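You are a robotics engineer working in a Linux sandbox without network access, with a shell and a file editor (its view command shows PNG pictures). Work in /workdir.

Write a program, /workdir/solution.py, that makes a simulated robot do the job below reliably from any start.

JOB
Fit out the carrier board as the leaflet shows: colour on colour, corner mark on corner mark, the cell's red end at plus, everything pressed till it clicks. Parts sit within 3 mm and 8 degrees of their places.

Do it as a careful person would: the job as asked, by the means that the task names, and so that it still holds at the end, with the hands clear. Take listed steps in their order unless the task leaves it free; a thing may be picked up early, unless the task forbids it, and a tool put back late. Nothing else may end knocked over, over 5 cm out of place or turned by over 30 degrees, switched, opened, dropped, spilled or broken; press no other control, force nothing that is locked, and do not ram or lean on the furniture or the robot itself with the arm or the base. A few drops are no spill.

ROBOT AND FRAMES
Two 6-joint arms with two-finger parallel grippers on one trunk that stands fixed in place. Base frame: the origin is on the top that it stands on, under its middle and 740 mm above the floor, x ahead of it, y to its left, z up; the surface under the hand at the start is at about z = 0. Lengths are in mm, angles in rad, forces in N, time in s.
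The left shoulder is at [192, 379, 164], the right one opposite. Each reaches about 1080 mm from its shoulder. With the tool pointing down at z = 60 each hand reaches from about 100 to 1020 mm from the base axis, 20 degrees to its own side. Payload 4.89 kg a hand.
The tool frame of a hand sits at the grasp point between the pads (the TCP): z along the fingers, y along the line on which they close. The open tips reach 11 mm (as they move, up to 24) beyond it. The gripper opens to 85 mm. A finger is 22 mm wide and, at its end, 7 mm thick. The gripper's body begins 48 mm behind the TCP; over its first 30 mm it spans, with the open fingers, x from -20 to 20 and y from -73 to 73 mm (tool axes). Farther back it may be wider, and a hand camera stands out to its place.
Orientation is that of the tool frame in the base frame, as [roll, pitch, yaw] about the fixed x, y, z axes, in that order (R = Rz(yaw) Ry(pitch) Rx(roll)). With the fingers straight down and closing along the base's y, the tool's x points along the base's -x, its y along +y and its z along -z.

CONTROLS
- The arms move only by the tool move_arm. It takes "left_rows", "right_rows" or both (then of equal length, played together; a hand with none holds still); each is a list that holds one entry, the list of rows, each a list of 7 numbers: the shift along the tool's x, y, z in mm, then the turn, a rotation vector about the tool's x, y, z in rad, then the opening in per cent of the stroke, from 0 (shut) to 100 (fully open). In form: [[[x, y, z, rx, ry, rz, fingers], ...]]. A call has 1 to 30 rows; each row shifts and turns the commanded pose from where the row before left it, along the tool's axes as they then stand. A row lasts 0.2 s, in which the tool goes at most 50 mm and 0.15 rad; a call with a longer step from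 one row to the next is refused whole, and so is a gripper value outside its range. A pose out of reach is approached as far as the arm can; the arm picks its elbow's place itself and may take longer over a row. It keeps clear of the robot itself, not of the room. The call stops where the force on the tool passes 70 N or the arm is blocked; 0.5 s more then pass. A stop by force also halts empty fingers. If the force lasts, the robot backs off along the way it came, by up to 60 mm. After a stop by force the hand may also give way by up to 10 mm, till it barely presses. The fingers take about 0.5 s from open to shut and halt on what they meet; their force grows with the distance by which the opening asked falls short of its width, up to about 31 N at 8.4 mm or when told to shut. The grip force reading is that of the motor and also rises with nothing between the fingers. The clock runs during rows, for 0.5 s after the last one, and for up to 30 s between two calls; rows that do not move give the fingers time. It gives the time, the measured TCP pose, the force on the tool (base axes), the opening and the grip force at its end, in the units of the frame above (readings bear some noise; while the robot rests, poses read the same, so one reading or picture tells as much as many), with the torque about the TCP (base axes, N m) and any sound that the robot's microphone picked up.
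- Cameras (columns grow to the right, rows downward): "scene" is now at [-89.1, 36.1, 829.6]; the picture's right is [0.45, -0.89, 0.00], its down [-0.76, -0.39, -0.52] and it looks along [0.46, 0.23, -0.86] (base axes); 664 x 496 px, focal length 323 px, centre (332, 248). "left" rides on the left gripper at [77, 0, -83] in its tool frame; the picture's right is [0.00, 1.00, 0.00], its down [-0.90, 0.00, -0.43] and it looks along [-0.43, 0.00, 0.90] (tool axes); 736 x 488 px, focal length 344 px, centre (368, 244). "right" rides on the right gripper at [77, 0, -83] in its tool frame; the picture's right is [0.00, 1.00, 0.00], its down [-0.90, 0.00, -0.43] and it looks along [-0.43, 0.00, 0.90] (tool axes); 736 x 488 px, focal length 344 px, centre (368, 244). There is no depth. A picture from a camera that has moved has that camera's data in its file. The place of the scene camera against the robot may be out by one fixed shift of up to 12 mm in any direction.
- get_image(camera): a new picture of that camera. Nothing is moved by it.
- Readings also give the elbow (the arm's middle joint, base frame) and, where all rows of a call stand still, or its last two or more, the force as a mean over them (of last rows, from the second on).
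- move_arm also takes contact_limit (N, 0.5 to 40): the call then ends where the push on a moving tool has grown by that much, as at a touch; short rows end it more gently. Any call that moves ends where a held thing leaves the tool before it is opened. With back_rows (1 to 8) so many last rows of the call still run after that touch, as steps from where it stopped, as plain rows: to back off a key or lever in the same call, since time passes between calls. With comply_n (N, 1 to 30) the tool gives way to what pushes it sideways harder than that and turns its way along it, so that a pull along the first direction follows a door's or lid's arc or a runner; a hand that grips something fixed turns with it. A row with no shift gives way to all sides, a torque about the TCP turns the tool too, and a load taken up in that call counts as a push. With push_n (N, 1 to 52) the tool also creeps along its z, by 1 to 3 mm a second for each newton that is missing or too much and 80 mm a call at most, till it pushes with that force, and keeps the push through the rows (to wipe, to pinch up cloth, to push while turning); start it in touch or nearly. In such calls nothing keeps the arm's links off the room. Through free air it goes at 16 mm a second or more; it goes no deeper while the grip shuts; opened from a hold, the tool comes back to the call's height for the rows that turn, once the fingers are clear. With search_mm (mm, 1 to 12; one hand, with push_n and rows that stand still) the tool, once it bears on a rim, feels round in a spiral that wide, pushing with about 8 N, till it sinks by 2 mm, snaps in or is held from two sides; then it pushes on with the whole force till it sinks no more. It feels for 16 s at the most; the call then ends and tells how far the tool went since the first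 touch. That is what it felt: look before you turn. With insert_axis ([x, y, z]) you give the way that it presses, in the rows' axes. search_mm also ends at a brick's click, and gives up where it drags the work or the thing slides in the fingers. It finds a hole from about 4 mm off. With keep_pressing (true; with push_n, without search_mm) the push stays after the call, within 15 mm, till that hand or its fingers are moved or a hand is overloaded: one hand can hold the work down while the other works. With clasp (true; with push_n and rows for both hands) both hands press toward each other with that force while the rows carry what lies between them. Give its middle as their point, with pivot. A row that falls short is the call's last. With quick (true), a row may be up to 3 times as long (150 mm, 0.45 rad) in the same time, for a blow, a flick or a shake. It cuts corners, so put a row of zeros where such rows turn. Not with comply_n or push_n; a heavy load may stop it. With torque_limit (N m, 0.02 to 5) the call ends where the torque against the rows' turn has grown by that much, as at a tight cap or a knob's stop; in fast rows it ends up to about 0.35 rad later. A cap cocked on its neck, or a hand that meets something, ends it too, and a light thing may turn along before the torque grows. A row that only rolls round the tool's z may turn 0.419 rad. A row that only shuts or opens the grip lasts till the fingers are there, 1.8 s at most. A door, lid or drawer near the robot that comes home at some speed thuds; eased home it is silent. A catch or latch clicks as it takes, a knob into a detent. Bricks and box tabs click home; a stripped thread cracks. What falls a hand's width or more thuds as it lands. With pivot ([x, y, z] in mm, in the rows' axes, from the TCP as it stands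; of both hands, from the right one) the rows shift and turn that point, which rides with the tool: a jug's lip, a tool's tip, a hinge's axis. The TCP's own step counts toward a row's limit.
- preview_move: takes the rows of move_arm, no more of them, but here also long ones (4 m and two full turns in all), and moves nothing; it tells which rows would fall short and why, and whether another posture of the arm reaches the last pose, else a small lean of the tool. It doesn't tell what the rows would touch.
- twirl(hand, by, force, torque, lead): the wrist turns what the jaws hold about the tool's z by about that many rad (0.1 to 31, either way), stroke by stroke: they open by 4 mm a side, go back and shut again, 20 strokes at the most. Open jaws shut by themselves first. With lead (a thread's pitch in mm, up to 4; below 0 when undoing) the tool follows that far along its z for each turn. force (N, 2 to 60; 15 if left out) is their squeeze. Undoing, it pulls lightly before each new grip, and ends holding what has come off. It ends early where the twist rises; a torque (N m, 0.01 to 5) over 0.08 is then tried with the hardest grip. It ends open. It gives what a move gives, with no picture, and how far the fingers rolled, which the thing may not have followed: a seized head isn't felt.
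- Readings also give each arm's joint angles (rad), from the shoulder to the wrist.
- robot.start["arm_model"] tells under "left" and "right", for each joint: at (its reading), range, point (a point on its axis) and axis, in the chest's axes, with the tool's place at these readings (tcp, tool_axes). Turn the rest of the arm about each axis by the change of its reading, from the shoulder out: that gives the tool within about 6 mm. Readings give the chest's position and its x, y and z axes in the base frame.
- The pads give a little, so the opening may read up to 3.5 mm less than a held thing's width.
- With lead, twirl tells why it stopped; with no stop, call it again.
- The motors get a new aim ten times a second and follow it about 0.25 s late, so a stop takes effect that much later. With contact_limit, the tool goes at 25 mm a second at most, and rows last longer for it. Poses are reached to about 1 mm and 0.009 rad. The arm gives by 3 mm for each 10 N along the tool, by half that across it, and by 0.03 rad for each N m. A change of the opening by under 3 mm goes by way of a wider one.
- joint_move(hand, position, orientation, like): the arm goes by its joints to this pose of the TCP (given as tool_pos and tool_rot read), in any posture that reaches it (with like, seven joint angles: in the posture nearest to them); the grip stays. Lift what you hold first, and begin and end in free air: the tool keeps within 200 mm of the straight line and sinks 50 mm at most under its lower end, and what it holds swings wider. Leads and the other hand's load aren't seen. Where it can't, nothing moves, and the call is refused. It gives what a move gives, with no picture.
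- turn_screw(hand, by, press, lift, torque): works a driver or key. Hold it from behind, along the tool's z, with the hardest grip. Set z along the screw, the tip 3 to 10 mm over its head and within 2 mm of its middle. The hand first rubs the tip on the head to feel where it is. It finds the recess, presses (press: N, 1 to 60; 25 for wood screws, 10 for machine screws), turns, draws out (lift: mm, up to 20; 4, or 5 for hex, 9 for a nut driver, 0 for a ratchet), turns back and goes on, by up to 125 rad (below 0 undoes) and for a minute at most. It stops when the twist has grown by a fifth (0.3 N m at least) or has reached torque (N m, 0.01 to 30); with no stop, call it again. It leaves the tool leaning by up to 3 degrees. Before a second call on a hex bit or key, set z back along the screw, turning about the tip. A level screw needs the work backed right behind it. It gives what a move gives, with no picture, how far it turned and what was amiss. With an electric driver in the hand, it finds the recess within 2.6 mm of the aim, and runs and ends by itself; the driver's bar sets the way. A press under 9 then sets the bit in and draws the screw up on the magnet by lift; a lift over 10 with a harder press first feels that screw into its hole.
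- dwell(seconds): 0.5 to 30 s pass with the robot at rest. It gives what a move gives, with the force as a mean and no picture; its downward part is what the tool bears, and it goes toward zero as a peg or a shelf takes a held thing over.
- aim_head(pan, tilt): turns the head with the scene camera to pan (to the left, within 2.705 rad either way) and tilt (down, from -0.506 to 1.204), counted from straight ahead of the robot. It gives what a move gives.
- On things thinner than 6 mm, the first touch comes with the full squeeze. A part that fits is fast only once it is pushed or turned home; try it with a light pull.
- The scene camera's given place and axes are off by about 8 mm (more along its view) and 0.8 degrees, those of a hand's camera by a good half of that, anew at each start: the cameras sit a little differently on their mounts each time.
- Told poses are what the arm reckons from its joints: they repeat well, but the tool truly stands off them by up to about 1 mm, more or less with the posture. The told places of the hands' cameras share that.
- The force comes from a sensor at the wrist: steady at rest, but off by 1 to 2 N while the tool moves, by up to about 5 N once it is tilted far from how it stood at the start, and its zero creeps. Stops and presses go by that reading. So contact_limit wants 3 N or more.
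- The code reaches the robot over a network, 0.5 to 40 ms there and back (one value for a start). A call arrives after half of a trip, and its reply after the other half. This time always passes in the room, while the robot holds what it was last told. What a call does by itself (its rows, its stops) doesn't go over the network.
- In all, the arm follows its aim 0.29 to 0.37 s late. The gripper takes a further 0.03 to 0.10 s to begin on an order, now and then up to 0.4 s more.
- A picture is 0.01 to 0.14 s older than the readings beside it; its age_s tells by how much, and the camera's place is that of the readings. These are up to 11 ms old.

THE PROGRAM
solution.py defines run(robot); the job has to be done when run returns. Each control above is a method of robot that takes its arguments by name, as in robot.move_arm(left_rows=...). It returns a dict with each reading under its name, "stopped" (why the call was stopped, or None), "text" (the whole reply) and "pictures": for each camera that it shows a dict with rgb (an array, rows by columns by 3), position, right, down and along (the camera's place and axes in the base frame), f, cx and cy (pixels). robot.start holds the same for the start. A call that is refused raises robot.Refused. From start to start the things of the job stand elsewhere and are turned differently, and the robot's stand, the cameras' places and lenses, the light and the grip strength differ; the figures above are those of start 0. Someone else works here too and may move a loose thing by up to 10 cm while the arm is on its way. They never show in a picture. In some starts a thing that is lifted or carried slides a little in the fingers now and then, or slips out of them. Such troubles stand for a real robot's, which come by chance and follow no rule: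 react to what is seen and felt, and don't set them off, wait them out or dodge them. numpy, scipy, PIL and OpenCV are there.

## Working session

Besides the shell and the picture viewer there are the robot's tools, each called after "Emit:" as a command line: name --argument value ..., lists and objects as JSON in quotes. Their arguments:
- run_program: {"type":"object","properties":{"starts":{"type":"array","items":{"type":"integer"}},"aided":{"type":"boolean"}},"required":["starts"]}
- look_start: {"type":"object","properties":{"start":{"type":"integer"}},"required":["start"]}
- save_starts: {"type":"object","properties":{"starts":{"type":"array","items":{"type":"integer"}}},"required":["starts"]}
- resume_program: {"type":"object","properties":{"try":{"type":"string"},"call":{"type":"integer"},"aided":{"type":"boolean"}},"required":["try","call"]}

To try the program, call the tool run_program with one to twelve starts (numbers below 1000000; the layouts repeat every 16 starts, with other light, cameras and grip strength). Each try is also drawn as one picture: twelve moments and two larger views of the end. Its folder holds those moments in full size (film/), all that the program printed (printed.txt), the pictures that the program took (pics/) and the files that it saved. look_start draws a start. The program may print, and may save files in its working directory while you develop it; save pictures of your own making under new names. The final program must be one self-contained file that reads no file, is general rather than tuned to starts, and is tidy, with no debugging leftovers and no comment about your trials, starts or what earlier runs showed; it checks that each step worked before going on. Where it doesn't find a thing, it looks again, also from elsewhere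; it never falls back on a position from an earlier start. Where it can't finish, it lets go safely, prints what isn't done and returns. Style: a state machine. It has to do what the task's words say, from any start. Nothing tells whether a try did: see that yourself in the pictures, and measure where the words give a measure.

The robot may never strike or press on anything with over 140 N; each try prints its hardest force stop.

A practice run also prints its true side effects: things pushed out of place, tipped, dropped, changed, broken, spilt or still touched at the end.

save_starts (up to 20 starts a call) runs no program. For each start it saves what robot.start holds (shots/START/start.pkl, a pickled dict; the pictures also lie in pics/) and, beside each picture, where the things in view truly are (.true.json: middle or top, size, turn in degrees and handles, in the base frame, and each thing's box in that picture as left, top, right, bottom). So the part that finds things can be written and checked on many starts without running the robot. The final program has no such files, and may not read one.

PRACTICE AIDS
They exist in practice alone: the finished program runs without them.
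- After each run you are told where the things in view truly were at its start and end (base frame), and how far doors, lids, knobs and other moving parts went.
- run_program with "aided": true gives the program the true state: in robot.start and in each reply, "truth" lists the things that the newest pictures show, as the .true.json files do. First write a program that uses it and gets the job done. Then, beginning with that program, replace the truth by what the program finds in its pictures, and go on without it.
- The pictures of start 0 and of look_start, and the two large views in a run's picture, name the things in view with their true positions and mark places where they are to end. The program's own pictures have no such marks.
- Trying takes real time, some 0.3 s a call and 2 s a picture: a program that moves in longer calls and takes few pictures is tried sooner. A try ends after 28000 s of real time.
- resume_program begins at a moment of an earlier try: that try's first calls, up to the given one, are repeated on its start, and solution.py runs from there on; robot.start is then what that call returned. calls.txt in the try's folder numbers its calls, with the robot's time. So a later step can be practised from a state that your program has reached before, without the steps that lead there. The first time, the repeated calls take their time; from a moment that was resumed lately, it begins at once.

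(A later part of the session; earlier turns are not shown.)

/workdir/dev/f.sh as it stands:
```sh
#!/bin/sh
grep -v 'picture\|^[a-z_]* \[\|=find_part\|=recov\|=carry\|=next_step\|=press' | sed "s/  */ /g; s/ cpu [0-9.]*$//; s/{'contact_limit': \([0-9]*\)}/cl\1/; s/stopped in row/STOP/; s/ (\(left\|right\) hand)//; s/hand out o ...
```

Emit:
run_program --starts '[51,52,53,54,56,58,59,60]' --aided true

```text
start 51: the program ran to its end; ended at 1912 s after 1126 calls; force stops 0; side effects: none; picture: runs/028_start51/film.png
truly, at the start (base frame, mm): green carrier board middle [316.0, 529.0, 18.0], turned -144.0 degrees; teal radio module middle [230.0, 798.0, 10.0], turned -11.0 degrees; black processor module middle [274.0, 739.0, 11.0], turned 102.0 degrees; blue display module middle [390.0, 815.0, 11.0], turned 150.0 degrees; purple motion sensor module middle [99.0, 816.0, 6.0], turned 151.0 degrees; red pulse sensor module middle [461.0, 872.0, 10.0], turned 84.0 degrees; white charging module middle [333.0, 1036.0, 7.0], turned -37.0 degrees; yellow clock module middle [484.0, 944.0, 10.0], turned 89.0 degrees; orange vibration module middle [408.0, 1008.0, 7.0], turned -79.0 degrees; grey buzzer module middle [325.0, 883.0, 14.0], turned 30.0 degrees; green terminal block middle [497.0, 228.0, 14.0], turned -115.0 degrees; green terminal block middle [520.0, 281.0, 10.0], turned 97.0 degrees; knurled silver knob middle [123.0, 172.0, 8.0], turned -141.0 degrees; knurled silver knob middle [346.0, 145.0, 12.0], turned 165.0 degrees; red button cap middle [534.0, 403.0, 5.0], turned 17.0 degrees; blue button cap middle [490.0, 162.0, 9.0], turned -73.0 degrees
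truly, at the end (base frame, mm): green carrier board middle [314.0, 528.0, 18.0], turned -144.0 degrees; teal radio module middle [430.0, 548.0, 25.0], turned -144.0 degrees; black processor module middle [385.0, 518.0, 25.0], turned -144.0 degrees; blue display module middle [335.0, 478.0, 25.0], turned -144.0 degrees; purple motion sensor module middle [288.0, 444.0, 25.0], turned -144.0 degrees; white charging module middle [397.0, 594.0, 25.0], turned -144.0 degrees; yellow clock module middle [287.0, 515.0, 25.0], turned -144.0 degrees; orange vibration module middle [250.0, 489.0, 26.0], turned -144.0 degrees; grey buzzer module middle [216.0, 465.0, 28.0], turned -145.0 degrees; green terminal block middle [370.0, 645.0, 29.0], turned 36.0 degrees; green terminal block middle [339.0, 622.0, 29.0], turned -145.0 degrees; knurled silver knob middle [304.0, 597.0, 33.0], turned -29.0 degrees; knurled silver knob middle [273.0, 574.0, 33.0], turned 146.0 degrees; red button cap middle [244.0, 553.0, 28.0], turned 106.0 degrees; yellow button cap middle [223.0, 538.0, 28.0], turned 64.0 degrees; blue button cap middle [202.0, 523.0, 28.0], turned -2.0 degrees
fitted 18 calls 1126 sim 1911.6 real 1931 cpu 351

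start 52: the program ran to its end; ended at 1611 s after 960 calls; force stops 0; side effects: none; picture: runs/028_start52/film.png
truly, at the start (base frame, mm): green carrier board middle [380.0, 27.0, 18.0], turned -94.0 degrees; teal radio module middle [525.0, 201.0, 7.0], turned 150.0 degrees; black processor module middle [305.0, 297.0, 11.0], turned -147.0 degrees; blue display module middle [170.0, 151.0, 7.0], turned 74.0 degrees; purple motion sensor module middle [413.0, 425.0, 10.0], turned 114.0 degrees; red pulse sensor module middle [556.0, 347.0, 6.0], turned 9.0 degrees; white charging module middle [482.0, 271.0, 11.0], turned 149.0 degrees; yellow clock module middle [646.0, 357.0, 7.0], turned 19.0 degrees; orange vibration module middle [212.0, 247.0, 7.0], turned -113.0 degrees; grey buzzer module middle [232.0, 197.0, 10.0], turned 11.0 degrees; green terminal block middle [167.0, -159.0, 10.0], turned 48.0 degrees; green terminal block middle [212.0, -83.0, 10.0], turned -112.0 degrees; knurled silver knob middle [178.0, -6.0, 8.0], turned 141.0 degrees; blue button cap middle [510.0, 96.0, 5.0], turned -13.0 degrees; blue lithium cell middle [423.0, -188.0, 11.0], turned 103.0 degrees; test board leaflet middle [663.0, 9.0, 133.0], turned -91.0 degrees
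truly, at the end (base frame, mm): green carrier board middle [380.0, 27.0, 18.0], turned -94.0 degrees; teal radio module middle [438.0, 129.0, 25.0], turned -94.0 degrees; black processor module middle [433.0, 75.0, 25.0], turned -93.0 degrees; blue display module middle [431.0, 11.0, 25.0], turned -94.0 degrees; purple motion sensor module middle [428.0, -46.0, 24.0], turned -94.0 degrees; red pulse sensor module middle [425.0, -92.0, 25.0], turned -93.0 degrees; white charging module middle [381.0, 133.0, 25.0], turned -93.0 degrees; yellow clock module middle [372.0, -3.0, 25.0], turned -94.0 degrees; orange vibration module middle [370.0, -47.0, 25.0], turned -93.0 degrees; grey buzzer module middle [367.0, -89.0, 28.0], turned -94.0 degrees; green terminal block middle [323.0, 106.0, 29.0], turned 87.0 degrees; green terminal block middle [325.0, 144.0, 29.0], turned -94.0 degrees; knurled silver knob middle [318.0, 24.0, 33.0], turned 117.0 degrees; knurled silver knob middle [320.0, 62.0, 33.0], turned 170.0 degrees; red button cap middle [315.0, -11.0, 28.0], turned 56.0 degrees; yellow button cap middle [314.0, -37.0, 28.0], turned -67.0 degrees
fitted 18 calls 960 sim 1611.1 real 1724 cpu 312

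start 53: the program ran to its end; ended at 3963 s after 1845 calls; force stops 0; side effects: none; picture: runs/028_start53/film.png
truly, at the start (base frame, mm): green carrier board middle [369.0, -57.0, 18.0], turned -93.0 degrees; teal radio module middle [574.0, 153.0, 7.0], turned 60.0 degrees; black processor module middle [268.0, 268.0, 11.0], turned -15.0 degrees; blue display module middle [300.0, 417.0, 7.0], turned -37.0 degrees; purple motion sensor module middle [457.0, 269.0, 10.0], turned -97.0 degrees; red pulse sensor module middle [463.0, 387.0, 6.0], turned -146.0 degrees; white charging module middle [201.0, 0.0, 7.0], turned -27.0 degrees; yellow clock module middle [559.0, 369.0, 7.0], turned 89.0 degrees; orange vibration module middle [224.0, 364.0, 8.0], turned 67.0 degrees; grey buzzer module middle [391.0, 290.0, 14.0], turned -49.0 degrees; green terminal block middle [461.0, -317.0, 14.0], turned -101.0 degrees; green terminal block middle [374.0, -382.0, 14.0], turned 61.0 degrees; knurled silver knob middle [499.0, -97.0, 8.0], turned -171.0 degrees; blue lithium cell middle [477.0, -455.0, 11.0], turned -170.0 degrees; test board leaflet middle [637.0, -116.0, 133.0], turned -87.0 degrees; module tray middle [370.0, 230.0, 6.0], turned -90.0 degrees
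truly, at the end (base frame, mm): green carrier board middle [369.0, -57.0, 18.0], turned -93.0 degrees; teal radio module middle [427.0, 46.0, 25.0], turned -93.0 degrees; black processor module middle [422.0, -8.0, 25.0], turned -93.0 degrees; blue display module middle [421.0, -72.0, 25.0], turned -93.0 degrees; purple motion sensor module middle [417.0, -130.0, 24.0], turned -93.0 degrees; red pulse sensor module middle [415.0, -176.0, 25.0], turned -93.0 degrees; white charging module middle [369.0, 49.0, 25.0], turned -93.0 degrees; yellow clock module middle [362.0, -87.0, 25.0], turned -93.0 degrees; orange vibration module middle [360.0, -131.0, 25.0], turned -92.0 degrees; grey buzzer module middle [357.0, -173.0, 28.0], turned -93.0 degrees; green terminal block middle [314.0, 60.0, 29.0], turned -93.0 degrees; green terminal block middle [312.0, 22.0, 29.0], turned 86.0 degrees; knurled silver knob middle [309.0, -22.0, 33.0], turned 162.0 degrees; knurled silver knob middle [307.0, -60.0, 33.0], turned -134.0 degrees; blue button cap middle [302.0, -148.0, 28.0], turned 110.0 degrees; green button cap middle [301.0, -174.0, 28.0], turned 127.0 degrees
fitted 18 calls 1845 sim 3963.4 real 4048 cpu 1357

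start 54: the program ran to its end; ended at 3423 s after 1838 calls; force stops 0; side effects: none; picture: runs/028_start54/film.png
truly, at the start (base frame, mm): green carrier board middle [352.0, 21.0, 18.0], turned 95.0 degrees; teal radio module middle [212.0, 211.0, 7.0], turned -160.0 degrees; black processor module middle [411.0, 250.0, 11.0], turned -102.0 degrees; purple motion sensor module middle [331.0, 250.0, 10.0], turned 55.0 degrees; red pulse sensor module middle [523.0, 353.0, 8.0], turned 100.0 degrees; white charging module middle [291.0, 489.0, 7.0], turned -118.0 degrees; yellow clock module middle [419.0, 427.0, 11.0], turned 37.0 degrees; orange vibration module middle [213.0, 281.0, 7.0], turned -165.0 degrees; grey buzzer module middle [506.0, 119.0, 10.0], turned 2.0 degrees; green terminal block middle [322.0, -325.0, 14.0], turned 82.0 degrees; green terminal block middle [385.0, -206.0, 14.0], turned 142.0 degrees; knurled silver knob middle [529.0, -255.0, 8.0], turned -173.0 degrees; knurled silver knob middle [357.0, -364.0, 12.0], turned 93.0 degrees; red button cap middle [517.0, -97.0, 5.0], turned 147.0 degrees; blue lithium cell middle [465.0, -198.0, 11.0], turned 169.0 degrees; test board leaflet middle [657.0, -64.0, 133.0], turned -91.0 degrees
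truly, at the end (base frame, mm): green carrier board middle [352.0, 21.0, 18.0], turned 95.0 degrees; teal radio module middle [309.0, -89.0, 25.0], turned 95.0 degrees; black processor module middle [307.0, -35.0, 25.0], turned 95.0 degrees; blue display module middle [299.0, 29.0, 25.0], turned 94.0 degrees; purple motion sensor module middle [295.0, 86.0, 24.0], turned 95.0 degrees; red pulse sensor module middle [291.0, 132.0, 25.0], turned 95.0 degrees; white charging module middle [366.0, -84.0, 25.0], turned 95.0 degrees; yellow clock module middle [356.0, 51.0, 25.0], turned 95.0 degrees; orange vibration module middle [352.0, 95.0, 25.0], turned 94.0 degrees; grey buzzer module middle [349.0, 137.0, 28.0], turned 95.0 degrees; green terminal block middle [420.0, -50.0, 29.0], turned -85.0 degrees; green terminal block middle [423.0, -88.0, 29.0], turned 95.0 degrees; knurled silver knob middle [529.0, -255.0, 8.0], turned -173.0 degrees; knurled silver knob middle [417.0, -6.0, 33.0], turned 146.0 degrees; red button cap middle [410.0, 68.0, 28.0], turned -138.0 degrees; yellow button cap middle [408.0, 94.0, 28.0], turned -169.0 degrees
truly, parts that move: door lever turns from 0 (shut) to 40 (open) degrees: -0 at the start, -0 to -0 on the way, -0 at the end
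[1582] The knob is given up.
fitted 17 calls 1838 sim 3422.8 real 3275 cpu 852

start 56: the program ran to its end; ended at 2113 s after 1120 calls; force stops 0; side effects: none; picture: runs/028_start56/film.png
truly, at the start (base frame, mm): green carrier board middle [381.0, -57.0, 18.0], turned -93.0 degrees; teal radio module middle [324.0, 286.0, 11.0], turned 66.0 degrees; black processor module middle [462.0, 233.0, 11.0], turned 48.0 degrees; blue display module middle [657.0, 283.0, 7.0], turned 9.0 degrees; purple motion sensor module middle [167.0, 35.0, 6.0], turned 29.0 degrees; red pulse sensor module middle [311.0, 423.0, 6.0], turned 79.0 degrees; white charging module middle [220.0, 109.0, 9.0], turned -59.0 degrees; yellow clock module middle [233.0, 311.0, 10.0], turned 163.0 degrees; orange vibration module middle [568.0, 269.0, 7.0], turned 25.0 degrees; grey buzzer module middle [485.0, 331.0, 14.0], turned -58.0 degrees; green terminal block middle [526.0, -229.0, 10.0], turned 93.0 degrees; green terminal block middle [437.0, -238.0, 10.0], turned 152.0 degrees; knurled silver knob middle [294.0, -274.0, 12.0], turned 113.0 degrees; yellow button cap middle [482.0, -417.0, 9.0], turned -39.0 degrees; blue lithium cell middle [468.0, -295.0, 11.0], turned 118.0 degrees; test board leaflet middle [657.0, -5.0, 133.0], turned -91.0 degrees
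truly, at the end (base frame, mm): green carrier board middle [380.0, -56.0, 18.0], turned -92.0 degrees; teal radio module middle [436.0, 49.0, 27.0], turned -92.0 degrees; black processor module middle [432.0, -6.0, 25.0], turned -93.0 degrees; blue display module middle [432.0, -70.0, 25.0], turned -93.0 degrees; purple motion sensor module middle [429.0, -128.0, 24.0], turned -92.0 degrees; red pulse sensor module middle [428.0, -174.0, 25.0], turned -92.0 degrees; white charging module middle [378.0, 50.0, 25.0], turned -92.0 degrees; yellow clock module middle [373.0, -86.0, 26.0], turned -92.0 degrees; orange vibration module middle [371.0, -130.0, 25.0], turned -93.0 degrees; grey buzzer module middle [370.0, -172.0, 28.0], turned -92.0 degrees; green terminal block middle [321.0, 22.0, 29.0], turned 88.0 degrees; green terminal block middle [322.0, 60.0, 29.0], turned -92.0 degrees; knurled silver knob middle [319.0, -22.0, 33.0], turned 143.0 degrees; knurled silver knob middle [318.0, -60.0, 33.0], turned -37.0 degrees; red button cap middle [316.0, -96.0, 28.0], turned 39.0 degrees; yellow button cap middle [315.0, -122.0, 28.0], turned 7.0 degrees
truly, parts that move: door turns from 0 (shut) to 100 (open) degrees: 0 at the start, 0 to 0 on the way, 0 at the end
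fitted 18 calls 1120 sim 2112.7 real 2398 cpu 581

start 58: the program ran to its end; ended at 2999 s after 1810 calls; force stops 0; side effects: none; picture: runs/028_start58/film.png
truly, at the start (base frame, mm): green carrier board middle [377.0, -124.0, 18.0], turned -180.0 degrees; teal radio module middle [228.0, 27.0, 7.0], turned -74.0 degrees; black processor module middle [472.0, 310.0, 11.0], turned -170.0 degrees; blue display module middle [387.0, 21.0, 7.0], turned -22.0 degrees; purple motion sensor module middle [244.0, 329.0, 10.0], turned -95.0 degrees; red pulse sensor module middle [154.0, 171.0, 6.0], turned 122.0 degrees; white charging module middle [232.0, 91.0, 7.0], turned -22.0 degrees; yellow clock module middle [626.0, 251.0, 7.0], turned -102.0 degrees; orange vibration module middle [427.0, 178.0, 11.0], turned 29.0 degrees; grey buzzer module middle [294.0, 208.0, 14.0], turned 7.0 degrees; green terminal block middle [534.0, -280.0, 10.0], turned 87.0 degrees; green terminal block middle [390.0, -281.0, 14.0], turned 155.0 degrees; knurled silver knob middle [214.0, -298.0, 8.0], turned -176.0 degrees; knurled silver knob middle [270.0, -379.0, 12.0], turned 175.0 degrees; blue button cap middle [498.0, -358.0, 9.0], turned -114.0 degrees; blue lithium cell middle [601.0, -340.0, 7.0], turned 7.0 degrees
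truly, at the end (base frame, mm): green carrier board middle [376.0, -125.0, 18.0], turned 180.0 degrees; teal radio module middle [482.0, -177.0, 25.0], turned -179.0 degrees; black processor module middle [428.0, -175.0, 25.0], turned -180.0 degrees; blue display module middle [364.0, -177.0, 25.0], turned -180.0 degrees; purple motion sensor module middle [306.0, -177.0, 24.0], turned -178.0 degrees; red pulse sensor module middle [260.0, -177.0, 25.0], turned 179.0 degrees; white charging module middle [482.0, -119.0, 25.0], turned -180.0 degrees; yellow clock module middle [346.0, -119.0, 25.0], turned 180.0 degrees; orange vibration module middle [302.0, -119.0, 25.0], turned 179.0 degrees; grey buzzer module middle [259.0, -119.0, 28.0], turned -179.0 degrees; green terminal block middle [452.0, -63.0, 29.0], turned -179.0 degrees; green terminal block middle [490.0, -63.0, 29.0], turned -180.0 degrees; knurled silver knob middle [408.0, -63.0, 33.0], turned -74.0 degrees; knurled silver knob middle [370.0, -63.0, 33.0], turned 110.0 degrees; blue button cap middle [282.0, -63.0, 28.0], turned 96.0 degrees; blue lithium cell middle [413.0, -119.0, 29.0], turned -180.0 degrees
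fitted 18 calls 1810 sim 2999.4 real 2952 cpu 638

start 59: the program ran to its end; ended at 2186 s after 1262 calls; force stops 0; side effects: none; picture: runs/028_start59/film.png
truly, at the start (base frame, mm): green carrier board middle [380.0, 30.0, 18.0], turned -90.0 degrees; teal radio module middle [253.0, -7.0, 7.0], turned 100.0 degrees; black processor module middle [170.0, 73.0, 7.0], turned -166.0 degrees; blue display module middle [414.0, 325.0, 11.0], turned -81.0 degrees; red pulse sensor module middle [285.0, 260.0, 10.0], turned 58.0 degrees; white charging module middle [395.0, 415.0, 11.0], turned 159.0 degrees; yellow clock module middle [507.0, 129.0, 7.0], turned -18.0 degrees; orange vibration module middle [549.0, 314.0, 7.0], turned -58.0 degrees; grey buzzer module middle [565.0, 373.0, 10.0], turned -77.0 degrees; green terminal block middle [439.0, -336.0, 14.0], turned -79.0 degrees; green terminal block middle [149.0, -237.0, 10.0], turned 148.0 degrees; knurled silver knob middle [515.0, 7.0, 8.0], turned -175.0 degrees; knurled silver knob middle [330.0, -354.0, 12.0], turned 85.0 degrees; yellow button cap middle [165.0, -115.0, 5.0], turned 138.0 degrees; blue button cap middle [94.0, -182.0, 5.0], turned -143.0 degrees; green button cap middle [624.0, -199.0, 5.0], turned -85.0 degrees
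truly, at the end (base frame, mm): green carrier board middle [380.0, 30.0, 18.0], turned -90.0 degrees; teal radio module middle [432.0, 136.0, 25.0], turned -90.0 degrees; black processor module middle [430.0, 82.0, 25.0], turned -90.0 degrees; blue display module middle [432.0, 18.0, 25.0], turned -90.0 degrees; purple motion sensor module middle [432.0, -40.0, 24.0], turned -90.0 degrees; red pulse sensor module middle [432.0, -86.0, 25.0], turned -90.0 degrees; white charging module middle [374.0, 136.0, 25.0], turned -90.0 degrees; yellow clock module middle [374.0, 0.0, 25.0], turned -91.0 degrees; orange vibration module middle [374.0, -44.0, 25.0], turned -90.0 degrees; grey buzzer module middle [374.0, -86.0, 28.0], turned -90.0 degrees; green terminal block middle [318.0, 144.0, 29.0], turned -90.0 degrees; green terminal block middle [318.0, 106.0, 29.0], turned -90.0 degrees; knurled silver knob middle [318.0, 62.0, 33.0], turned -179.0 degrees; knurled silver knob middle [318.0, 24.0, 33.0], turned 117.0 degrees; red button cap middle [318.0, -12.0, 28.0], turned -96.0 degrees; yellow button cap middle [318.0, -38.0, 28.0], turned 152.0 degrees
fitted 18 calls 1262 sim 2186.0 real 2236 cpu 425

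start 60: the program ran to its end; ended at 1546 s after 909 calls; force stops 0; side effects: none; picture: runs/028_start60/film.png
truly, at the start (base frame, mm): green carrier board middle [311.0, -87.0, 18.0], turned 164.0 degrees; teal radio module middle [515.0, -123.0, 7.0], turned 26.0 degrees; black processor module middle [288.0, 111.0, 10.0], turned -100.0 degrees; blue display module middle [587.0, 275.0, 7.0], turned 30.0 degrees; purple motion sensor module middle [169.0, 112.0, 6.0], turned 158.0 degrees; red pulse sensor module middle [307.0, 403.0, 6.0], turned 0.0 degrees; white charging module middle [170.0, 206.0, 7.0], turned -38.0 degrees; yellow clock module middle [404.0, 80.0, 7.0], turned 51.0 degrees; orange vibration module middle [198.0, 346.0, 7.0], turned 53.0 degrees; grey buzzer module middle [334.0, 304.0, 14.0], turned 154.0 degrees; green terminal block middle [525.0, -212.0, 10.0], turned 46.0 degrees; blue button cap middle [483.0, -281.0, 9.0], turned 52.0 degrees; blue lithium cell middle [385.0, -354.0, 11.0], turned -23.0 degrees; test board leaflet middle [655.0, -70.0, 133.0], turned -90.0 degrees; module tray middle [370.0, 230.0, 6.0], turned -90.0 degrees; knob tray middle [370.0, -370.0, 6.0], turned -90.0 degrees
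truly, at the end (base frame, mm): green carrier board middle [311.0, -87.0, 18.0], turned 164.0 degrees; teal radio module middle [399.0, -166.0, 25.0], turned 163.0 degrees; black processor module middle [347.0, -149.0, 25.0], turned 164.0 degrees; blue display module middle [285.0, -134.0, 25.0], turned 164.0 degrees; purple motion sensor module middle [229.0, -117.0, 24.0], turned 164.0 degrees; red pulse sensor module middle [185.0, -105.0, 25.0], turned 164.0 degrees; white charging module middle [414.0, -110.0, 25.0], turned 164.0 degrees; yellow clock module middle [283.0, -73.0, 25.0], turned 164.0 degrees; orange vibration module middle [241.0, -60.0, 26.0], turned 164.0 degrees; grey buzzer module middle [201.0, -49.0, 28.0], turned 164.0 degrees; green terminal block middle [437.0, -58.0, 29.0], turned -16.0 degrees; green terminal block middle [401.0, -48.0, 29.0], turned 164.0 degrees; knurled silver knob middle [358.0, -36.0, 33.0], turned -127.0 degrees; knurled silver knob middle [322.0, -25.0, 33.0], turned -112.0 degrees; yellow button cap middle [262.0, -8.0, 28.0], turned -17.0 degrees; blue button cap middle [237.0, -1.0, 28.0], turned -20.0 degrees
fitted 18 calls 909 sim 1546.3 real 1600 cpu 267
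```

```bash
cd /workdir; ls; ls dev; wc -l src/*; cat build.sh
```

```text
__pycache__
build.sh
dev
pics
runs
shots
solution.py
src
start0
base.py
base2.py
board_ortho.png
boardeval.py
bshow.py
cal.py
cal14.pkl
cams14.pkl
cands.pkl
cands.py
capplan.py
data.py
debug_tail.py
dims.py
drops.py
dropview.py
ed.py
endtruth.py
ev.py
f.sh
feat.pkl
feat.py
fitbody.py
fits14.pkl
fixset.pkl
fixset.py
fixtest.py
good_022.py
good_final_a.py
hook_comply.py
hook_drop.py
hook_look.py
hook_map.py
hook_sub.py
leafeval.py
lib.py
m1.py
m2.py
m3.py
mock.py
o1.py
piccrop.py
press.sh
probe_body.py
recal.py
roundset.pkl
roundset.py
roundtest.py
seateval.py
seatstats.py
shorts.py
src_025
step.sh
sum.sh
t1.py
t2.py
t3.py
t4.py
t5.py
termplan.py
touches.py
truth.py
tumbleplan.py
u.py
   109 src/10_base.py
   327 src/20_shapes.py
   294 src/30_vision.py
   339 src/40_arms.py
   483 src/50_table.py
   530 src/60_job.py
  2082 total
#!/bin/sh
# usage: build.sh [final | hookfile]
cd /workdir
cat src/[0-9]*.py > solution.py
if [ "$1" != final ]; then
  if [ -n "$1" ]; then sed "/^#HOOK/r $1" dev/debug_tail.py >> solution.py; else cat dev/debug_tail.py >> solution.py; fi
fi
python -m py_compile solution.py && wc -l solution.py
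```

```bash
cd /workdir/dev; python drops.py 028 14 2>&1 | tail -80; cat step.sh
```

```text
51 radio i4:177(19)X i6:20(19) d0
53 processor i5:171(0)X i- i- i- i- i- i- i- i- i- i- i5:171(0)X .. d0
53 pulse_sens i- i- i- i- i- i- i- i- i- i- i- i- .. d0
53 terminal_b i- i- i- i- i- i- i- i7:0(0) d0
54 clock i7:172(173) R135>90 !ctlafn i6:173(173) R-135>90 i6:0(0) d0
54 terminal_b i7:0(0)X i- i- i- i7:89(90) R60>5 i7:0(0) d0
56 motor i- i- i- i- i- i- i- i- i- i- i- i- .. d12
58 terminal_b i- i5:70(180)X i4:70(180)X i- i- i- i- i- i- i- i- i7:0(0) .. d0
58 knob i- i6:90(89) F R15>90 i6:90(88) F R45>15 i7:180(180) R-150>105 i6:90(90) R-45>15 i8:0(0) .. d0
58 cell i- i7:135(?) R0 !ptfdng i7:8(83) R0 i7:146(79) d0
59 terminal_b i- i- i- i- i- i- i6:88(90) R45>15 i5:91(90) R-60>15 i7:0(0) d0
60 clock i6:48(49) d0 !Tcsoot i6:0(0) d0
60 blue_cap i- i8:180(180) R135>105 i6:90(90) F R45>30 i7:0(0) d0
93 drops 80 easy
#!/bin/sh
# step.sh RUN START STEPINDEX
awk -v k=$3 '/^next_step/{n++} n==k+1' /workdir/runs/$1_start$2/log.txt | /workdir/dev/f.sh ${4:-150}
```

```bash
cd /workdir; cat src/60_job.py
```

```text
# ---------------------------------------------------------------------------------------------
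# The job, as a state machine: each state is a method that gives the next one
# ---------------------------------------------------------------------------------------------

ATTEMPTS = 20           # looks at a part, each followed by a try to fit it, before it is given up
PRESSES = 4             # on a part that does not go home, before it is taken out and set in anew
ENTERED = 3.2           # how far above its resting level a part may stop and yet be in its socket
CARRY_LEVEL = 48.0      # of a carried part's lowest point
MIDDLE, SIDES = [(0, -0.28)], [(-0.33, -0.15), (0.33, -0.15)]       # spots in a hand's picture


class Job:
    def __init__(self, robot):
        self.robot = robot
        self.workspace = Workspace(robot)
        self.table = Table()
        self.planner = Planner(self.workspace, self.table)
        self.waiting = list(STEPS)
        self.arm = self.workspace.arms[0]
        self.step = self.kind = self.sighting = self.plan = self.last_seen = None
        self.held = None        # the held part in the tool's frame
        self.home = None        # the part's place, as the working hand sees it from close by
        self.attempts = self.presses = 0
        self.overview = []      # the first pictures of the table, each with the spot that it is aimed at
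        self.hunt = iter(())    # the search for the present part
        self.worth = None       # the least score of a sighting that is worth a close look, and its greatest distance
        self.doubts = []        # spots at which the present part was sought in vain, each with a weight

    def run(self):
        state = self.find_leaflet
        while state:
            try:
                state = state()
            except (Trouble, self.robot.Refused) as trouble:
                print(f'{state.__name__}: {trouble}')
                state = self.after_trouble(state)
        for kind, x, y in STEPS:
            if (kind, x, y) not in self.table.fitted:
                print(f'Not done: the {kind.name} is not in its place.')

    def after_trouble(self, state):
        """The state that follows one that has failed."""
        self.attempts += 0.5
        if state in (self.choose_grasp, self.pick):
            self.planner.misses += 1
            self.doubts.append((self.sighting.centre, 0.03 if self.plan else 0.15))
        if state == self.finish:
            return None
        if self.step is None:
            return self.find_board if self.table.leaflet and self.attempts < 1.5 else self.finish
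        return self.finish if state == self.recover else self.recover

    # Getting to know the table

    def find_leaflet(self):
        """The leaflet, and the wall behind it, have to be known before an arm swings about."""
        picture = self.robot.start['pictures']['scene']
        for _ in range(4):
            view = self.workspace.view(picture, Lens())
            ground = grid(np.arange(80, 400, 10), np.arange(-600, 600, 10))
            view.lens.balance = neutral_balance(view.sample(view.project(ground))[view.shows(ground)])
            spots = grid(np.arange(0, 1250, 140), np.arange(-1190, 1200, 140)).reshape(-1, 3)
            in_frame = (abs(view.project(spots) - view.middle) < view.middle).all(1)
            spots = spots[in_frame & (abs(norm(spots) - 800) < 500)]
            score, pose = best_fit(LEAFLET, [view], sweep(LEAFLET, [view], spots, 80, 8, 0.2), SLIDING, (6, 4, 2))
            if score > 0.26:
                self.table.leaflet = pose
                self.workspace.furnish(pose)
                return self.find_board
            for arm in self.workspace.arms:
                east, north, _ = arm.pose.p - arm.shoulder
                inward = min(1.2, 0.35 - arm.sign * np.arctan2(north, east))
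                place = arm.shoulder + (330 * np.cos(inward), -330 * np.sin(inward) * arm.sign, 240)
                arm.slide(arm.pose.shifted(Z * (place[2] - arm.pose.p[2])), 40)
                arm.slide(Pose(Posture(arm, place[None], -Z[None]).rotations(np.zeros(1))[0], place), 40)
            picture = self.robot.get_image(camera='scene')['pictures']['scene']
        raise Trouble('the leaflet is not to be seen')

    def cells(self, half_width, depth, spacing):
        """Points that cover the free table in front of the leaflet."""
        cells = self.table.leaflet(grid(np.arange(-half_width, half_width + 1, spacing),
                                        np.arange(-depth, depth - 640, spacing), 8).reshape(-1, 3))
        feet = np.vstack([MAST[:1]] + [arm.pedestal[:1] for arm in self.workspace.arms])
        clear = (norm(cells[:, None] - feet[:, :3]) - feet[:, 3]).min(1)
        return cells[(clear > 25) & (self.workspace.furniture.distance(cells) > 8)]

    def cover(self, cells, distance, enough):
        """Take pictures from above, one by one, till no more than enough of the cells are unseen."""
        while len(cells) > enough:
            options = []
            for target, arm in itertools.product(cells[::len(cells) // 14 + 1], self.workspace.arms):
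                for cost, pose in self.workspace.viewpoints(arm, target, distance, MIDDLE)[::2]:
                    camera = pose @ CAMERA_IN_TOOL
                    right, down, depth = camera.local(cells).T
                    seen = (abs(right) < 0.95 * depth) & (abs(down / depth + 0.28) < 0.37) & (depth < 1.15 * distance)
                    seen &= ~behind_balls(camera.p, cells, np.vstack([MAST, arm.posture([pose]).links()[0][0]]))
                    options.append((seen.sum() / (4 + cost), arm, pose, target))
            if not options:
                return
            _, arm, pose, target = max(options, key=lambda option: option[0])
            cells = cells[norm(cells - target) > 1]
            try:
                view = self.workspace.look_from(arm, [(0, pose)], target)
            except Trouble:
                continue
            whole = view.shows(cells[:, None] + grid([-22, 22], [-22, 22]).reshape(-1, 3)).all(1)
            sight = cells - view.camera.p
            cells = cells[~(whole & (norm(sight[:, :2]) < -1.25 * sight[:, 2]))]
            yield view, target

    def find_board(self):
        """Look the table over from above, and find the board in those pictures."""
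        shape, self.overview = self.table.board_shape, []
        for half_width, depth, distance in ((620, 600, 370), (800, 720, 450)):
            cells = self.cells(half_width, depth, 35)
            self.overview += self.cover(cells, distance, len(cells) // 16)
            views = [view for view, _ in self.overview]
            green = np.max([likeness(view.sample(view.project(cells + Z * 10)[None], 3)[0], shape.paint[0])
                            * view.shows(cells) for view in views], 0)
            amount = (norm(cells[:, None] - cells) < 110) @ green
            spot = cells[amount.argmax()] * (1, 1, 0)
            near = cells[norm(cells - spot) < 150]
            views = sorted(views, key=lambda view: -view.shows(near).sum())[:1]
            guesses = [pose for _, pose in search(shape, views, spot, 90, upright_rotations(shape), 3)]
            score, pose = best_fit(shape, views, guesses, slack((30, 30, 6), (0.01, 0.01, 0.2)), (9, 5, 3, 2))
            if score > 0.25:
                self.table.board = Pose.flat(*pose.p[:2], BOARD_TOP, pose.yaw)
                return self.learn_cameras
        raise Trouble('the board is not to be seen')

    def learn_cameras(self):
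        """Show the board to each hand's camera from all round, to learn how that camera sits."""
        table = self.table
        for arm in self.workspace.arms:
            views = []
            for distance in (260, 190, 260, 190):
                options = [(0.3 * cost + 4 * max([pose.R[:, 1] @ view.camera.R[:, 0] for view in views], default=0), pose)
                           for cost, pose in self.workspace.viewpoints(arm, table.board.p, distance, SIDES)]
                views.append(self.workspace.look_from(arm, options, table.board.p))
            table.board = calibrate(table.board_shape, views, table.board)
            if agreement(table.board_shape, table.board, views) < 0.3:
                raise Trouble(f"the {arm.side} camera's pictures of the board do not agree")
        return self.map_table

    def map_table(self):
        """With the cameras known, place the leaflet, the trays and the parts in the first pictures."""
        table, views = self.table, [view for view, _ in self.overview]
        table.leaflet = refine(LEAFLET, table.leaflet, views, slack((12, 12, 1e-3), (1e-5, 1e-5, 0.02)), (18, 9, 5, 3))
        self.workspace.furnish(table.leaflet)
        for side in (-1, 1):
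            guesses = search(TRAY, views, table.leaflet((side * 340, -300, 0)), 200, upright_rotations(TRAY), 4)
            _, tray = best_fit(TRAY, views, [pose for _, pose in guesses], SLIDING, (14, 7, 4, 2))
            if max(Outline(TRAY, tray, view).support(tray) for view in views) > 0.45:
                table.trays.append(tray)
        for view, target in self.overview:
            table.scan(view, target, 420)
        return self.next_step

    # Finding a part

    def next_step(self):
        self.step = self.waiting.pop(0) if self.waiting else None
        if self.step is None:
            return self.finish
        self.kind, self.attempts, self.doubts = self.step[0], 0, []
        self.planner = Planner(self.workspace, self.table)
        self.begin_hunt(None)
        self.listen_anew()
        return self.find_part

    def begin_hunt(self, last_seen):
        self.last_seen, self.hunt = last_seen, self.further_views(last_seen)
        self.worth = next(self.hunt)

    def further_views(self, last_seen):
        """Look for the part near where it was, then ever wider. Yields which sightings are now worth a close look."""
        if last_seen is not None:
            yield SURE, 160
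            cells = self.cells(800, 780, 25)
            for view, target in self.cover(cells[norm(cells - last_seen) < 125], 280, 2):
                self.table.scan(view, target, 300)
                yield SURE, 160
                self.table.scan(view, last_seen, 220, [self.kind], tumbled=True)
                yield SURE, 160
            yield 0.7 * SURE, 160
        yield 0.75 * SURE, None
        for distance, tumbled in ((360, False), (300, True)):
            for view, target in self.cover(self.cells(700, 720, 35), distance, 6):
                self.table.scan(view, target, 400, [self.kind] if tumbled else None, tumbled)
                yield SURE, None
            yield 0.6 * SURE, None

    def promise(self, sighting):
        """A sighting's score, less the doubts about its spot."""
        return sighting.score - sum(weight for spot, weight in self.doubts if norm((spot - sighting.centre)[:2]) < 15)

    def find_part(self):
        """Choose the likeliest sighting of the part; without one, look again."""
        if self.attempts >= ATTEMPTS:
            print(f'The {self.kind.name} is given up.')
            return self.next_step
        least, reach = self.worth
        sightings = [each for each in self.table.sightings if each.kind is self.kind and self.promise(each) > least
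                     and not self.table.is_piece(each) and (not reach or norm(each.centre - self.last_seen) < reach)]
        if sightings:
            self.sighting = max(sightings, key=self.promise)
            return self.inspect
        self.worth = next(self.hunt, None)
        if self.worth is None:
            print(f'The whole table has been searched for the {self.kind.name}.')
            self.attempts, self.doubts = self.attempts + ATTEMPTS / 3, []
            self.begin_hunt(self.last_seen)
        return self.find_part

    def close_views(self, target):
        """Two close pictures of a spot from different directions, by the hand that is better placed for that."""
        def options(arm, eye=None):
            """Viewpoints; given where the first picture is taken from, those near it cost more."""
            def overlap(pose):
                return 0 if eye is None else 0.55 - norm(unit(pose(CAMERA_IN_TOOL.p) - target) - unit(eye - target))

            return [(cost + extra + 10 * max(0, overlap(pose)), pose)
                    for distance, spots, extra in ((175, SIDES, 0), (175, MIDDLE, 1.5), (230, SIDES + MIDDLE, 2.5))
                    for cost, pose in self.workspace.viewpoints(arm, target, distance, spots)]

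        def awkwardness(arm):
            first, pose = min(options(arm), key=lambda option: option[0], default=(np.inf, arm.pose))
            second = min([cost for cost, _ in options(arm, pose(CAMERA_IN_TOOL.p))], default=np.inf)
            return first + second + abs(norm((target - arm.shoulder)[:2]) - 480) / 75

        for arm in sorted(self.workspace.arms, key=awkwardness):
            self.arm = arm
            try:
                view = self.workspace.look_from(arm, options(arm), target)
                return [view, self.workspace.look_from(arm, options(arm, view.camera.p), target)]
            except Trouble:
                continue
        raise Trouble('neither camera finds a place to look from')

    def inspect(self):
        """Measure the part and what lies about it from close by."""
        table, expected = self.table, self.sighting
        table.sightings.remove(expected)
        views = self.close_views(expected.centre)
        self.sighting = identify(self.kind, views, table.on_floor(expected.centre), 16)
        found, centre = self.sighting.score > SURE and table.is_loose(self.sighting), self.sighting.centre
        if found and self.in_socket(self.sighting.pose):
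            if self.presses < PRESSES:
                self.attempts += 1
                return self.judge(self.sighting.pose)
        elif found:
            table.forget(centre, 50)
            for view in views:
                table.scan(view, centre, 76)
            found = not table.is_piece(self.sighting) and not table.is_fixture(self.sighting, views)
        if not found:
            self.attempts += 0.1
            self.doubts.append((expected.centre, 0.12))
            if self.last_seen is None and expected.score > 1.25 * SURE:
                self.begin_hunt(expected.centre)
            return self.find_part
        self.attempts += 1
        self.begin_hunt(centre)
        table.forget(centre, 0.5 * min(self.kind.shape.high[:2] - self.kind.shape.low[:2]) + 5)
        table.sightings = [sighting for sighting in table.sightings
                           if self.kind.shape.distance(self.sighting.pose.local(sighting.centre)) > 4] + [self.sighting]
        table.trays = [refine(TRAY, tray, views, slack((3, 3, 1e-3), (1e-5, 1e-5, 0.01)),
                              use=lambda points: norm(points - centre) < 120) for tray in table.trays]
        return self.find_bore if self.kind.shape.axis is Z and abs(self.sighting.pose.R[2, 2]) < 0.5 else self.choose_grasp

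    def find_bore(self):
        """A knob or cap lies on its side: look at one of its ends to tell which way round it is."""
        shape, part, centre = self.kind.shape, self.sighting.pose, self.sighting.centre
        options = [(cost - 15 * min(0.7, abs(unit(pose(CAMERA_IN_TOOL.p) - centre) @ part.R[:, 2])), pose)
                   for cost, pose in self.workspace.viewpoints(self.arm, centre, 175, [(0, 0)])]
        if options:
            view = self.workspace.look_from(self.arm, options, centre)
            if upside_down(shape, refine(shape, part, [view], slack(1, 0.02), (3, 2)), [view]):
                self.sighting.pose = part.turned(turn(part.R[:, 0] * PI), centre)
        return self.choose_grasp

    # Moving a part

    def choose_grasp(self):
        self.plan = self.planner.direct(self.sighting, self.step, self.arm) or self.planner.roundabout(self.sighting)
        if self.plan is None:
            raise Trouble(f'the fingers cannot get at the {self.kind.name}')
        self.arm = self.plan.arm
        return self.pick

    def pick(self):
        """Hover, see that the part is still there, go down gently and close the fingers."""
        arm, plan, shape = self.arm, self.plan, self.kind.shape
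        tool = plan.pick @ plan.grasp.hand
        way = approach(tool)
        arm.opening = plan.opening
        self.planner.tried.append(tool)
        if self.workspace.travel(arm, tool.shifted(way * 45)):
            raise Trouble('the hand did not get above the part')
        view = self.workspace.look(arm)
        if view.shows(self.sighting.centre[None], 30)[0]:
            part = refine(shape, plan.pick, [view], slack((2, 2, 0.1), (1e-3, 1e-3, 0.02)), (5, 3, 2))
            score = Outline(shape, part, view).support(part)
            if score < 0.33 - 0.03 * self.attempts:
                self.planner.tried.pop()
                return self.find_part
            tool = part @ plan.grasp.hand
        stopped = arm.slide(tool.shifted(way * 22), 12, rest=1) or arm.slide(tool, 2.5, contact_limit=5)
        if stopped and norm(arm.pose.p - tool.p) < 6:      # after a touch the hand stands off further than it need
            arm.slide(tool.shifted(way * 1.2), 1, contact_limit=4)
        held = plan.grasp.hand.inverse.shifted((tool.p - arm.pose.p) @ tool.R * (1, 0, 1))
        short, (_, _, within) = norm(arm.pose.p - tool.p), bite(shape, held.inverse, finger_reach(plan.grasp.width))
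        if short > (5 if within > 3.8 else 2.2):
            raise Trouble('the fingers did not get down beside the part')
        arm.grip(plan.grasp.width - SQUEEZE)
        if abs(arm.width - plan.grasp.width) > 1.6:
            gripped = arm.width
            arm.grip(plan.opening)
            raise Trouble(f'the fingers closed to {gripped:.1f} mm on a part of {plan.grasp.width:.0f} mm')
        self.held, self.planner.misses, self.doubts = held, 0, []
        arm.load = self.held(list(itertools.product(*zip(shape.low, shape.high))))
        self.table.forget(self.sighting.centre, 3)
        self.listen_anew()
        return self.carry

    def holding(self):
        return self.held is not None and abs(self.arm.width - self.plan.grasp.width) < 2.5

    def raised(self, tool):
        """The tool pose above this one at which the held part clears everything on the table."""
        return tool.shifted(Z * max(0, CARRY_LEVEL - tool(self.arm.load)[:, 2].min()))

    def carry(self):
        """Lift the part and take it, low and slowly, to above its goal."""
        arm, plan = self.arm, self.plan
        goal = self.table.board @ plan.goal if plan.direct else plan.goal
        for _ in range(3):
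            stopped = (arm.slide(self.raised(arm.pose), 8)
                       or self.workspace.travel(arm, self.raised(goal @ self.held.inverse), 22))
            if stopped:
                arm.grip(arm.opening)
            if not self.holding():
                return self.slipped
            if not stopped:
                return self.align if plan.direct else self.put_down
        raise Trouble(f'carrying was stopped: {stopped}')

    def slipped(self):
        """The part has left the fingers: look for it below them."""
        print(f'The {self.kind.name} slipped out of the fingers.')
        part = self.arm.pose @ self.held
        self.let_go()
        return self.look_for_it_near(part)

    def look_for_it_near(self, part):
        centre = part(self.kind.shape.centre)
        self.begin_hunt(self.table.on_floor(centre))
        self.table.sightings.append(Sighting(self.kind, part.shifted(self.last_seen + Z * 8 - centre), 1))
        return self.find_part

    def let_go(self, rise=45):
        """Open the fingers a little and draw them up."""
        arm = self.arm
        arm.grip(self.plan.grasp.width + 6)
        self.held, arm.load = None, np.zeros((0, 3))
        arm.slide(arm.pose.shifted(approach(arm.pose) * rise), 12, rest=2)

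    def put_down(self):
        """Lower the held part till it touches, and leave it there."""
        arm = self.arm
        lowest = min(arm.pose(self.held(self.kind.shape.points))[:, 2].min(),
                     arm.pose(fingertips(arm.width))[:, 2].min() - 2)
        drop = lowest - self.table.floor_at(arm.pose(self.held.p))
        if arm.slide(arm.pose.shifted(-Z * drop), 2, contact_limit=4):
            arm.slide(arm.pose.shifted(Z), 2)
        part = arm.pose @ self.held
        self.let_go()
        return self.look_for_it_near(part)

    # Fitting a part

    def see_board(self, view):
        """The board as this hand sees it near the part's place, or None if it is no longer there."""
        table, site = self.table, self.table.board((*self.step[1:], 0))
        score, board = locate_board(table.board_shape, table.board, view, slack((8, 8, 0.1), (0.002, 0.002, 0.04)),
                                    lambda points: norm(points - site) < 130)
        if score < (0.25 if norm(board((*self.step[1:], 0)) - site) < 3 else 0.42):
            return None
        table.board = Pose.flat(*board.p[:2], BOARD_TOP, board.yaw)
        return table.board.shifted(board((*self.step[1:], 0)) - table.board((*self.step[1:], 0)))

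    def find_board_again(self):
        """The board has been moved: look for it from higher up."""
        table, shape, around = self.table, self.table.board_shape, self.table.board.p
        self.attempts += 1
        for distance in (280, 380):
            view = self.workspace.look_from(self.arm, self.workspace.viewpoints(self.arm, around, distance, MIDDLE), around)
            for _, guess in search(shape, [view], around * (1, 1, 0), 130, upright_rotations(shape), 2):
                score, board = locate_board(shape, guess, view, slack((20, 20, 0.1), (0.002, 0.002, 0.1)))
                if score > 0.42 and self.attempts < ATTEMPTS:
                    table.board = Pose.flat(*board.p[:2], BOARD_TOP, board.yaw)
                    return self.carry if self.holding() else self.look_for_it_near(self.place(table.board))
        raise Trouble('the board is not where it was')

    def place(self, board):
        return board @ Pose.flat(*self.step[1:], self.kind.seat)

    def align(self):
        """See the held part, which may have slid or swung in the fingers, and the board in one picture."""
        arm, shape = self.arm, self.kind.shape
        view = self.workspace.look(arm)
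        swings = () if shape.axis is Z else (-0.25, 0.25, -0.5, 0.5)
        freedom, fits = slack((2, 0.1, 0.1), (0.005, 0.02 if swings else 0.003, 0.003), arm.pose.R), []
        for slid, swung in [(slid, 0) for slid in (0, -3, 3, -6, 6)] + [(0, swung) for swung in swings]:
            guess = self.held.turned(turn(Y * swung), self.held(Z * self.kind.hold)).shifted(X * slid)
            part = refine(shape, arm.pose @ guess, [view], freedom)
            fits.append((Outline(shape, part, view).support(part) - 0.015 * abs(slid) - 0.15 * (swung != 0), part))
        score, part = max(fits, key=lambda fit: fit[0])
        self.held = arm.pose.inverse @ part
        view.hide(part(shape.points))
        board = self.see_board(view)
        if board is None:
            return self.find_board_again
        self.home = board @ self.plan.goal
        return self.insert

    def insert(self):
        """Set the held part into its socket. A round one, or one that lands on the rim, feels its way in."""
        arm, kind = self.arm, self.kind
        resting = (self.home @ self.held.inverse).shifted(Z * (kind.rest - kind.seat))
        above = resting.shifted(Z * (kind.entry - kind.rest + 4))
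        self.planner.tried.append(resting)
        if not arm.can_follow([above, resting]) or arm.follow([above.shifted(Z * 5), above], rest=1):
            raise Trouble(f'the {arm.side} arm does not get down to the socket')
        arm.slide(resting, 1.5, contact_limit=4)
        if self.holding() and (kind.shape.axis is Z or arm.pose.p[2] > resting.p[2] + ENTERED):
            arm.grip(0)
            arm.press(min(kind.push, 15), search_mm=3)
        if not self.holding():
            return self.slipped
        short = arm.pose.p[2] - resting.p[2]
        if short > ENTERED and not arm.clicked:
            raise Trouble(f'the {kind.name} does not enter its socket')
        self.let_go()
        return self.check_seat

    def check_seat(self):
        """Look how the part sits in its socket."""
        kind, view = self.kind, self.workspace.look(self.arm)
        board = self.see_board(view)
        if board is None:
            return self.find_board_again
        home = self.place(board)
        guesses = [home] + [home @ Pose(turn(X * rock), Z * (kind.rest - kind.seat))
                            for rock in ((0, -0.3, 0.3, -0.55, 0.55) if kind.spread else (0,))]
        freedom = slack((0.15, 0.3, 1), (0.1, 0.05, 0.01), board.R)
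        fits = [refine(kind.shape, guess, [view], freedom, (5, 3, 2)) for guess in guesses]
        scores = [Outline(kind.shape, fit, view).support(fit) for fit in fits]
        scores[0] += 0.15 * self.clicked()
        score, part = max(scores), fits[np.argmax(scores)]
        return self.judge(part) if score > SURE and self.in_socket(part) else self.look_for_it_near(home)

    def in_socket(self, part):
        home = self.place(self.table.board)
        return any(pose.R[:, 0] @ home.R[:, 0] > 0.95 and pose.tilt < 0.75 and norm((pose.p - home.p)[:2]) < 4.5
                   for pose in alike(self.kind.shape, part))

    def listen_anew(self):
        self.presses = 0
        for arm in self.workspace.arms:
            arm.clicked = False

    def clicked(self):
        return any(arm.clicked for arm in self.workspace.arms)

    def judge(self, part):
        """A part is home once it has clicked and is seen to be down and level; after the last press, nearly so."""
        rise, tilt = part.p[2] - BOARD_TOP - self.kind.seat, part.tilt if self.kind.spread else 0
        down = rise < (1.3 if self.kind.spread else 2.2) and tilt < 0.055
        if down and self.clicked() or self.presses == PRESSES and rise < 2.5 and tilt < 0.12:
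            self.table.mark_fitted(self.step)
            return self.next_step
        self.sighting = Sighting(self.kind, part, 1)
        return self.press if self.presses < PRESSES else self.look_for_it_near(part)

    def press(self):
        """Press the part home with the fingertips; a module's raised end is first drawn level."""
        kind, part, home = self.kind, self.sighting.pose, self.place(self.table.board)
        self.table.forget(home.p, 25)
        high_end = np.sign(part.R[2, 1]) * min(kind.shape.high[1], 14) if kind.spread else 0
        askew = home.local(part.p)[2] < 3 and abs(part.R[2, 1]) > 0.04
        self.arm, tool = self.planner.thumb(self.step, self.arm, 0.5 * high_end * askew)
        arm, end = self.arm, (0, high_end, kind.deck)
        raised = home.local(part(end)) - end if kind.spread else Z * (kind.rest - kind.seat)
        touch = tool.shifted(home.R @ raised)
        arm.opening = kind.spread
        if self.workspace.travel(arm, touch.shifted(Z * 8), 14):
            raise Trouble('the hand did not get above the part')
        level = tool.shifted(home.R @ (raised[0], 0, min(raised[2], kind.rest - kind.seat - 1)))
        arm.follow(arm.line(arm.pose, touch, 2) + arm.line(touch, level, 1.5), contact_limit=12)
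        arm.press(kind.push + 5 * self.presses, comply_n=2)
        self.presses += 1
        arm.slide(arm.pose.shifted(Z * 16), 10)
        arm.opening = 50
        arm.slide(tool.shifted(Z * 45), 12, rest=2)
        return self.check_seat

    # When something has gone wrong, and at the end

    def recover(self):
        """Set whatever is held aside, or else lift the hand; then start the part anew."""
        arm, plan = self.arm, self.plan
        if self.holding():
            goal = self.planner.aside(arm, Sighting(self.kind, arm.pose @ self.held, 1), plan.grasp) if plan.direct else None
            plan.goal, plan.direct = goal, False
            return self.carry if goal else self.put_down
        self.held, arm.load = None, np.zeros((0, 3))
        arm.slide(arm.pose.shifted(approach(arm.pose) * max(0, 80 - arm.pose.p[2])), 10)
        return self.find_part

    def finish(self):
        """Take both hands well clear of the work."""
        if self.table.board is not None:
            work = np.array([[*self.table.board.p, 120]])
            for arm in [arm for arm in self.workspace.arms if not self.workspace.park(arm, work)]:
                self.workspace.park(arm, work)


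def run(robot):
    Job(robot).run()
```

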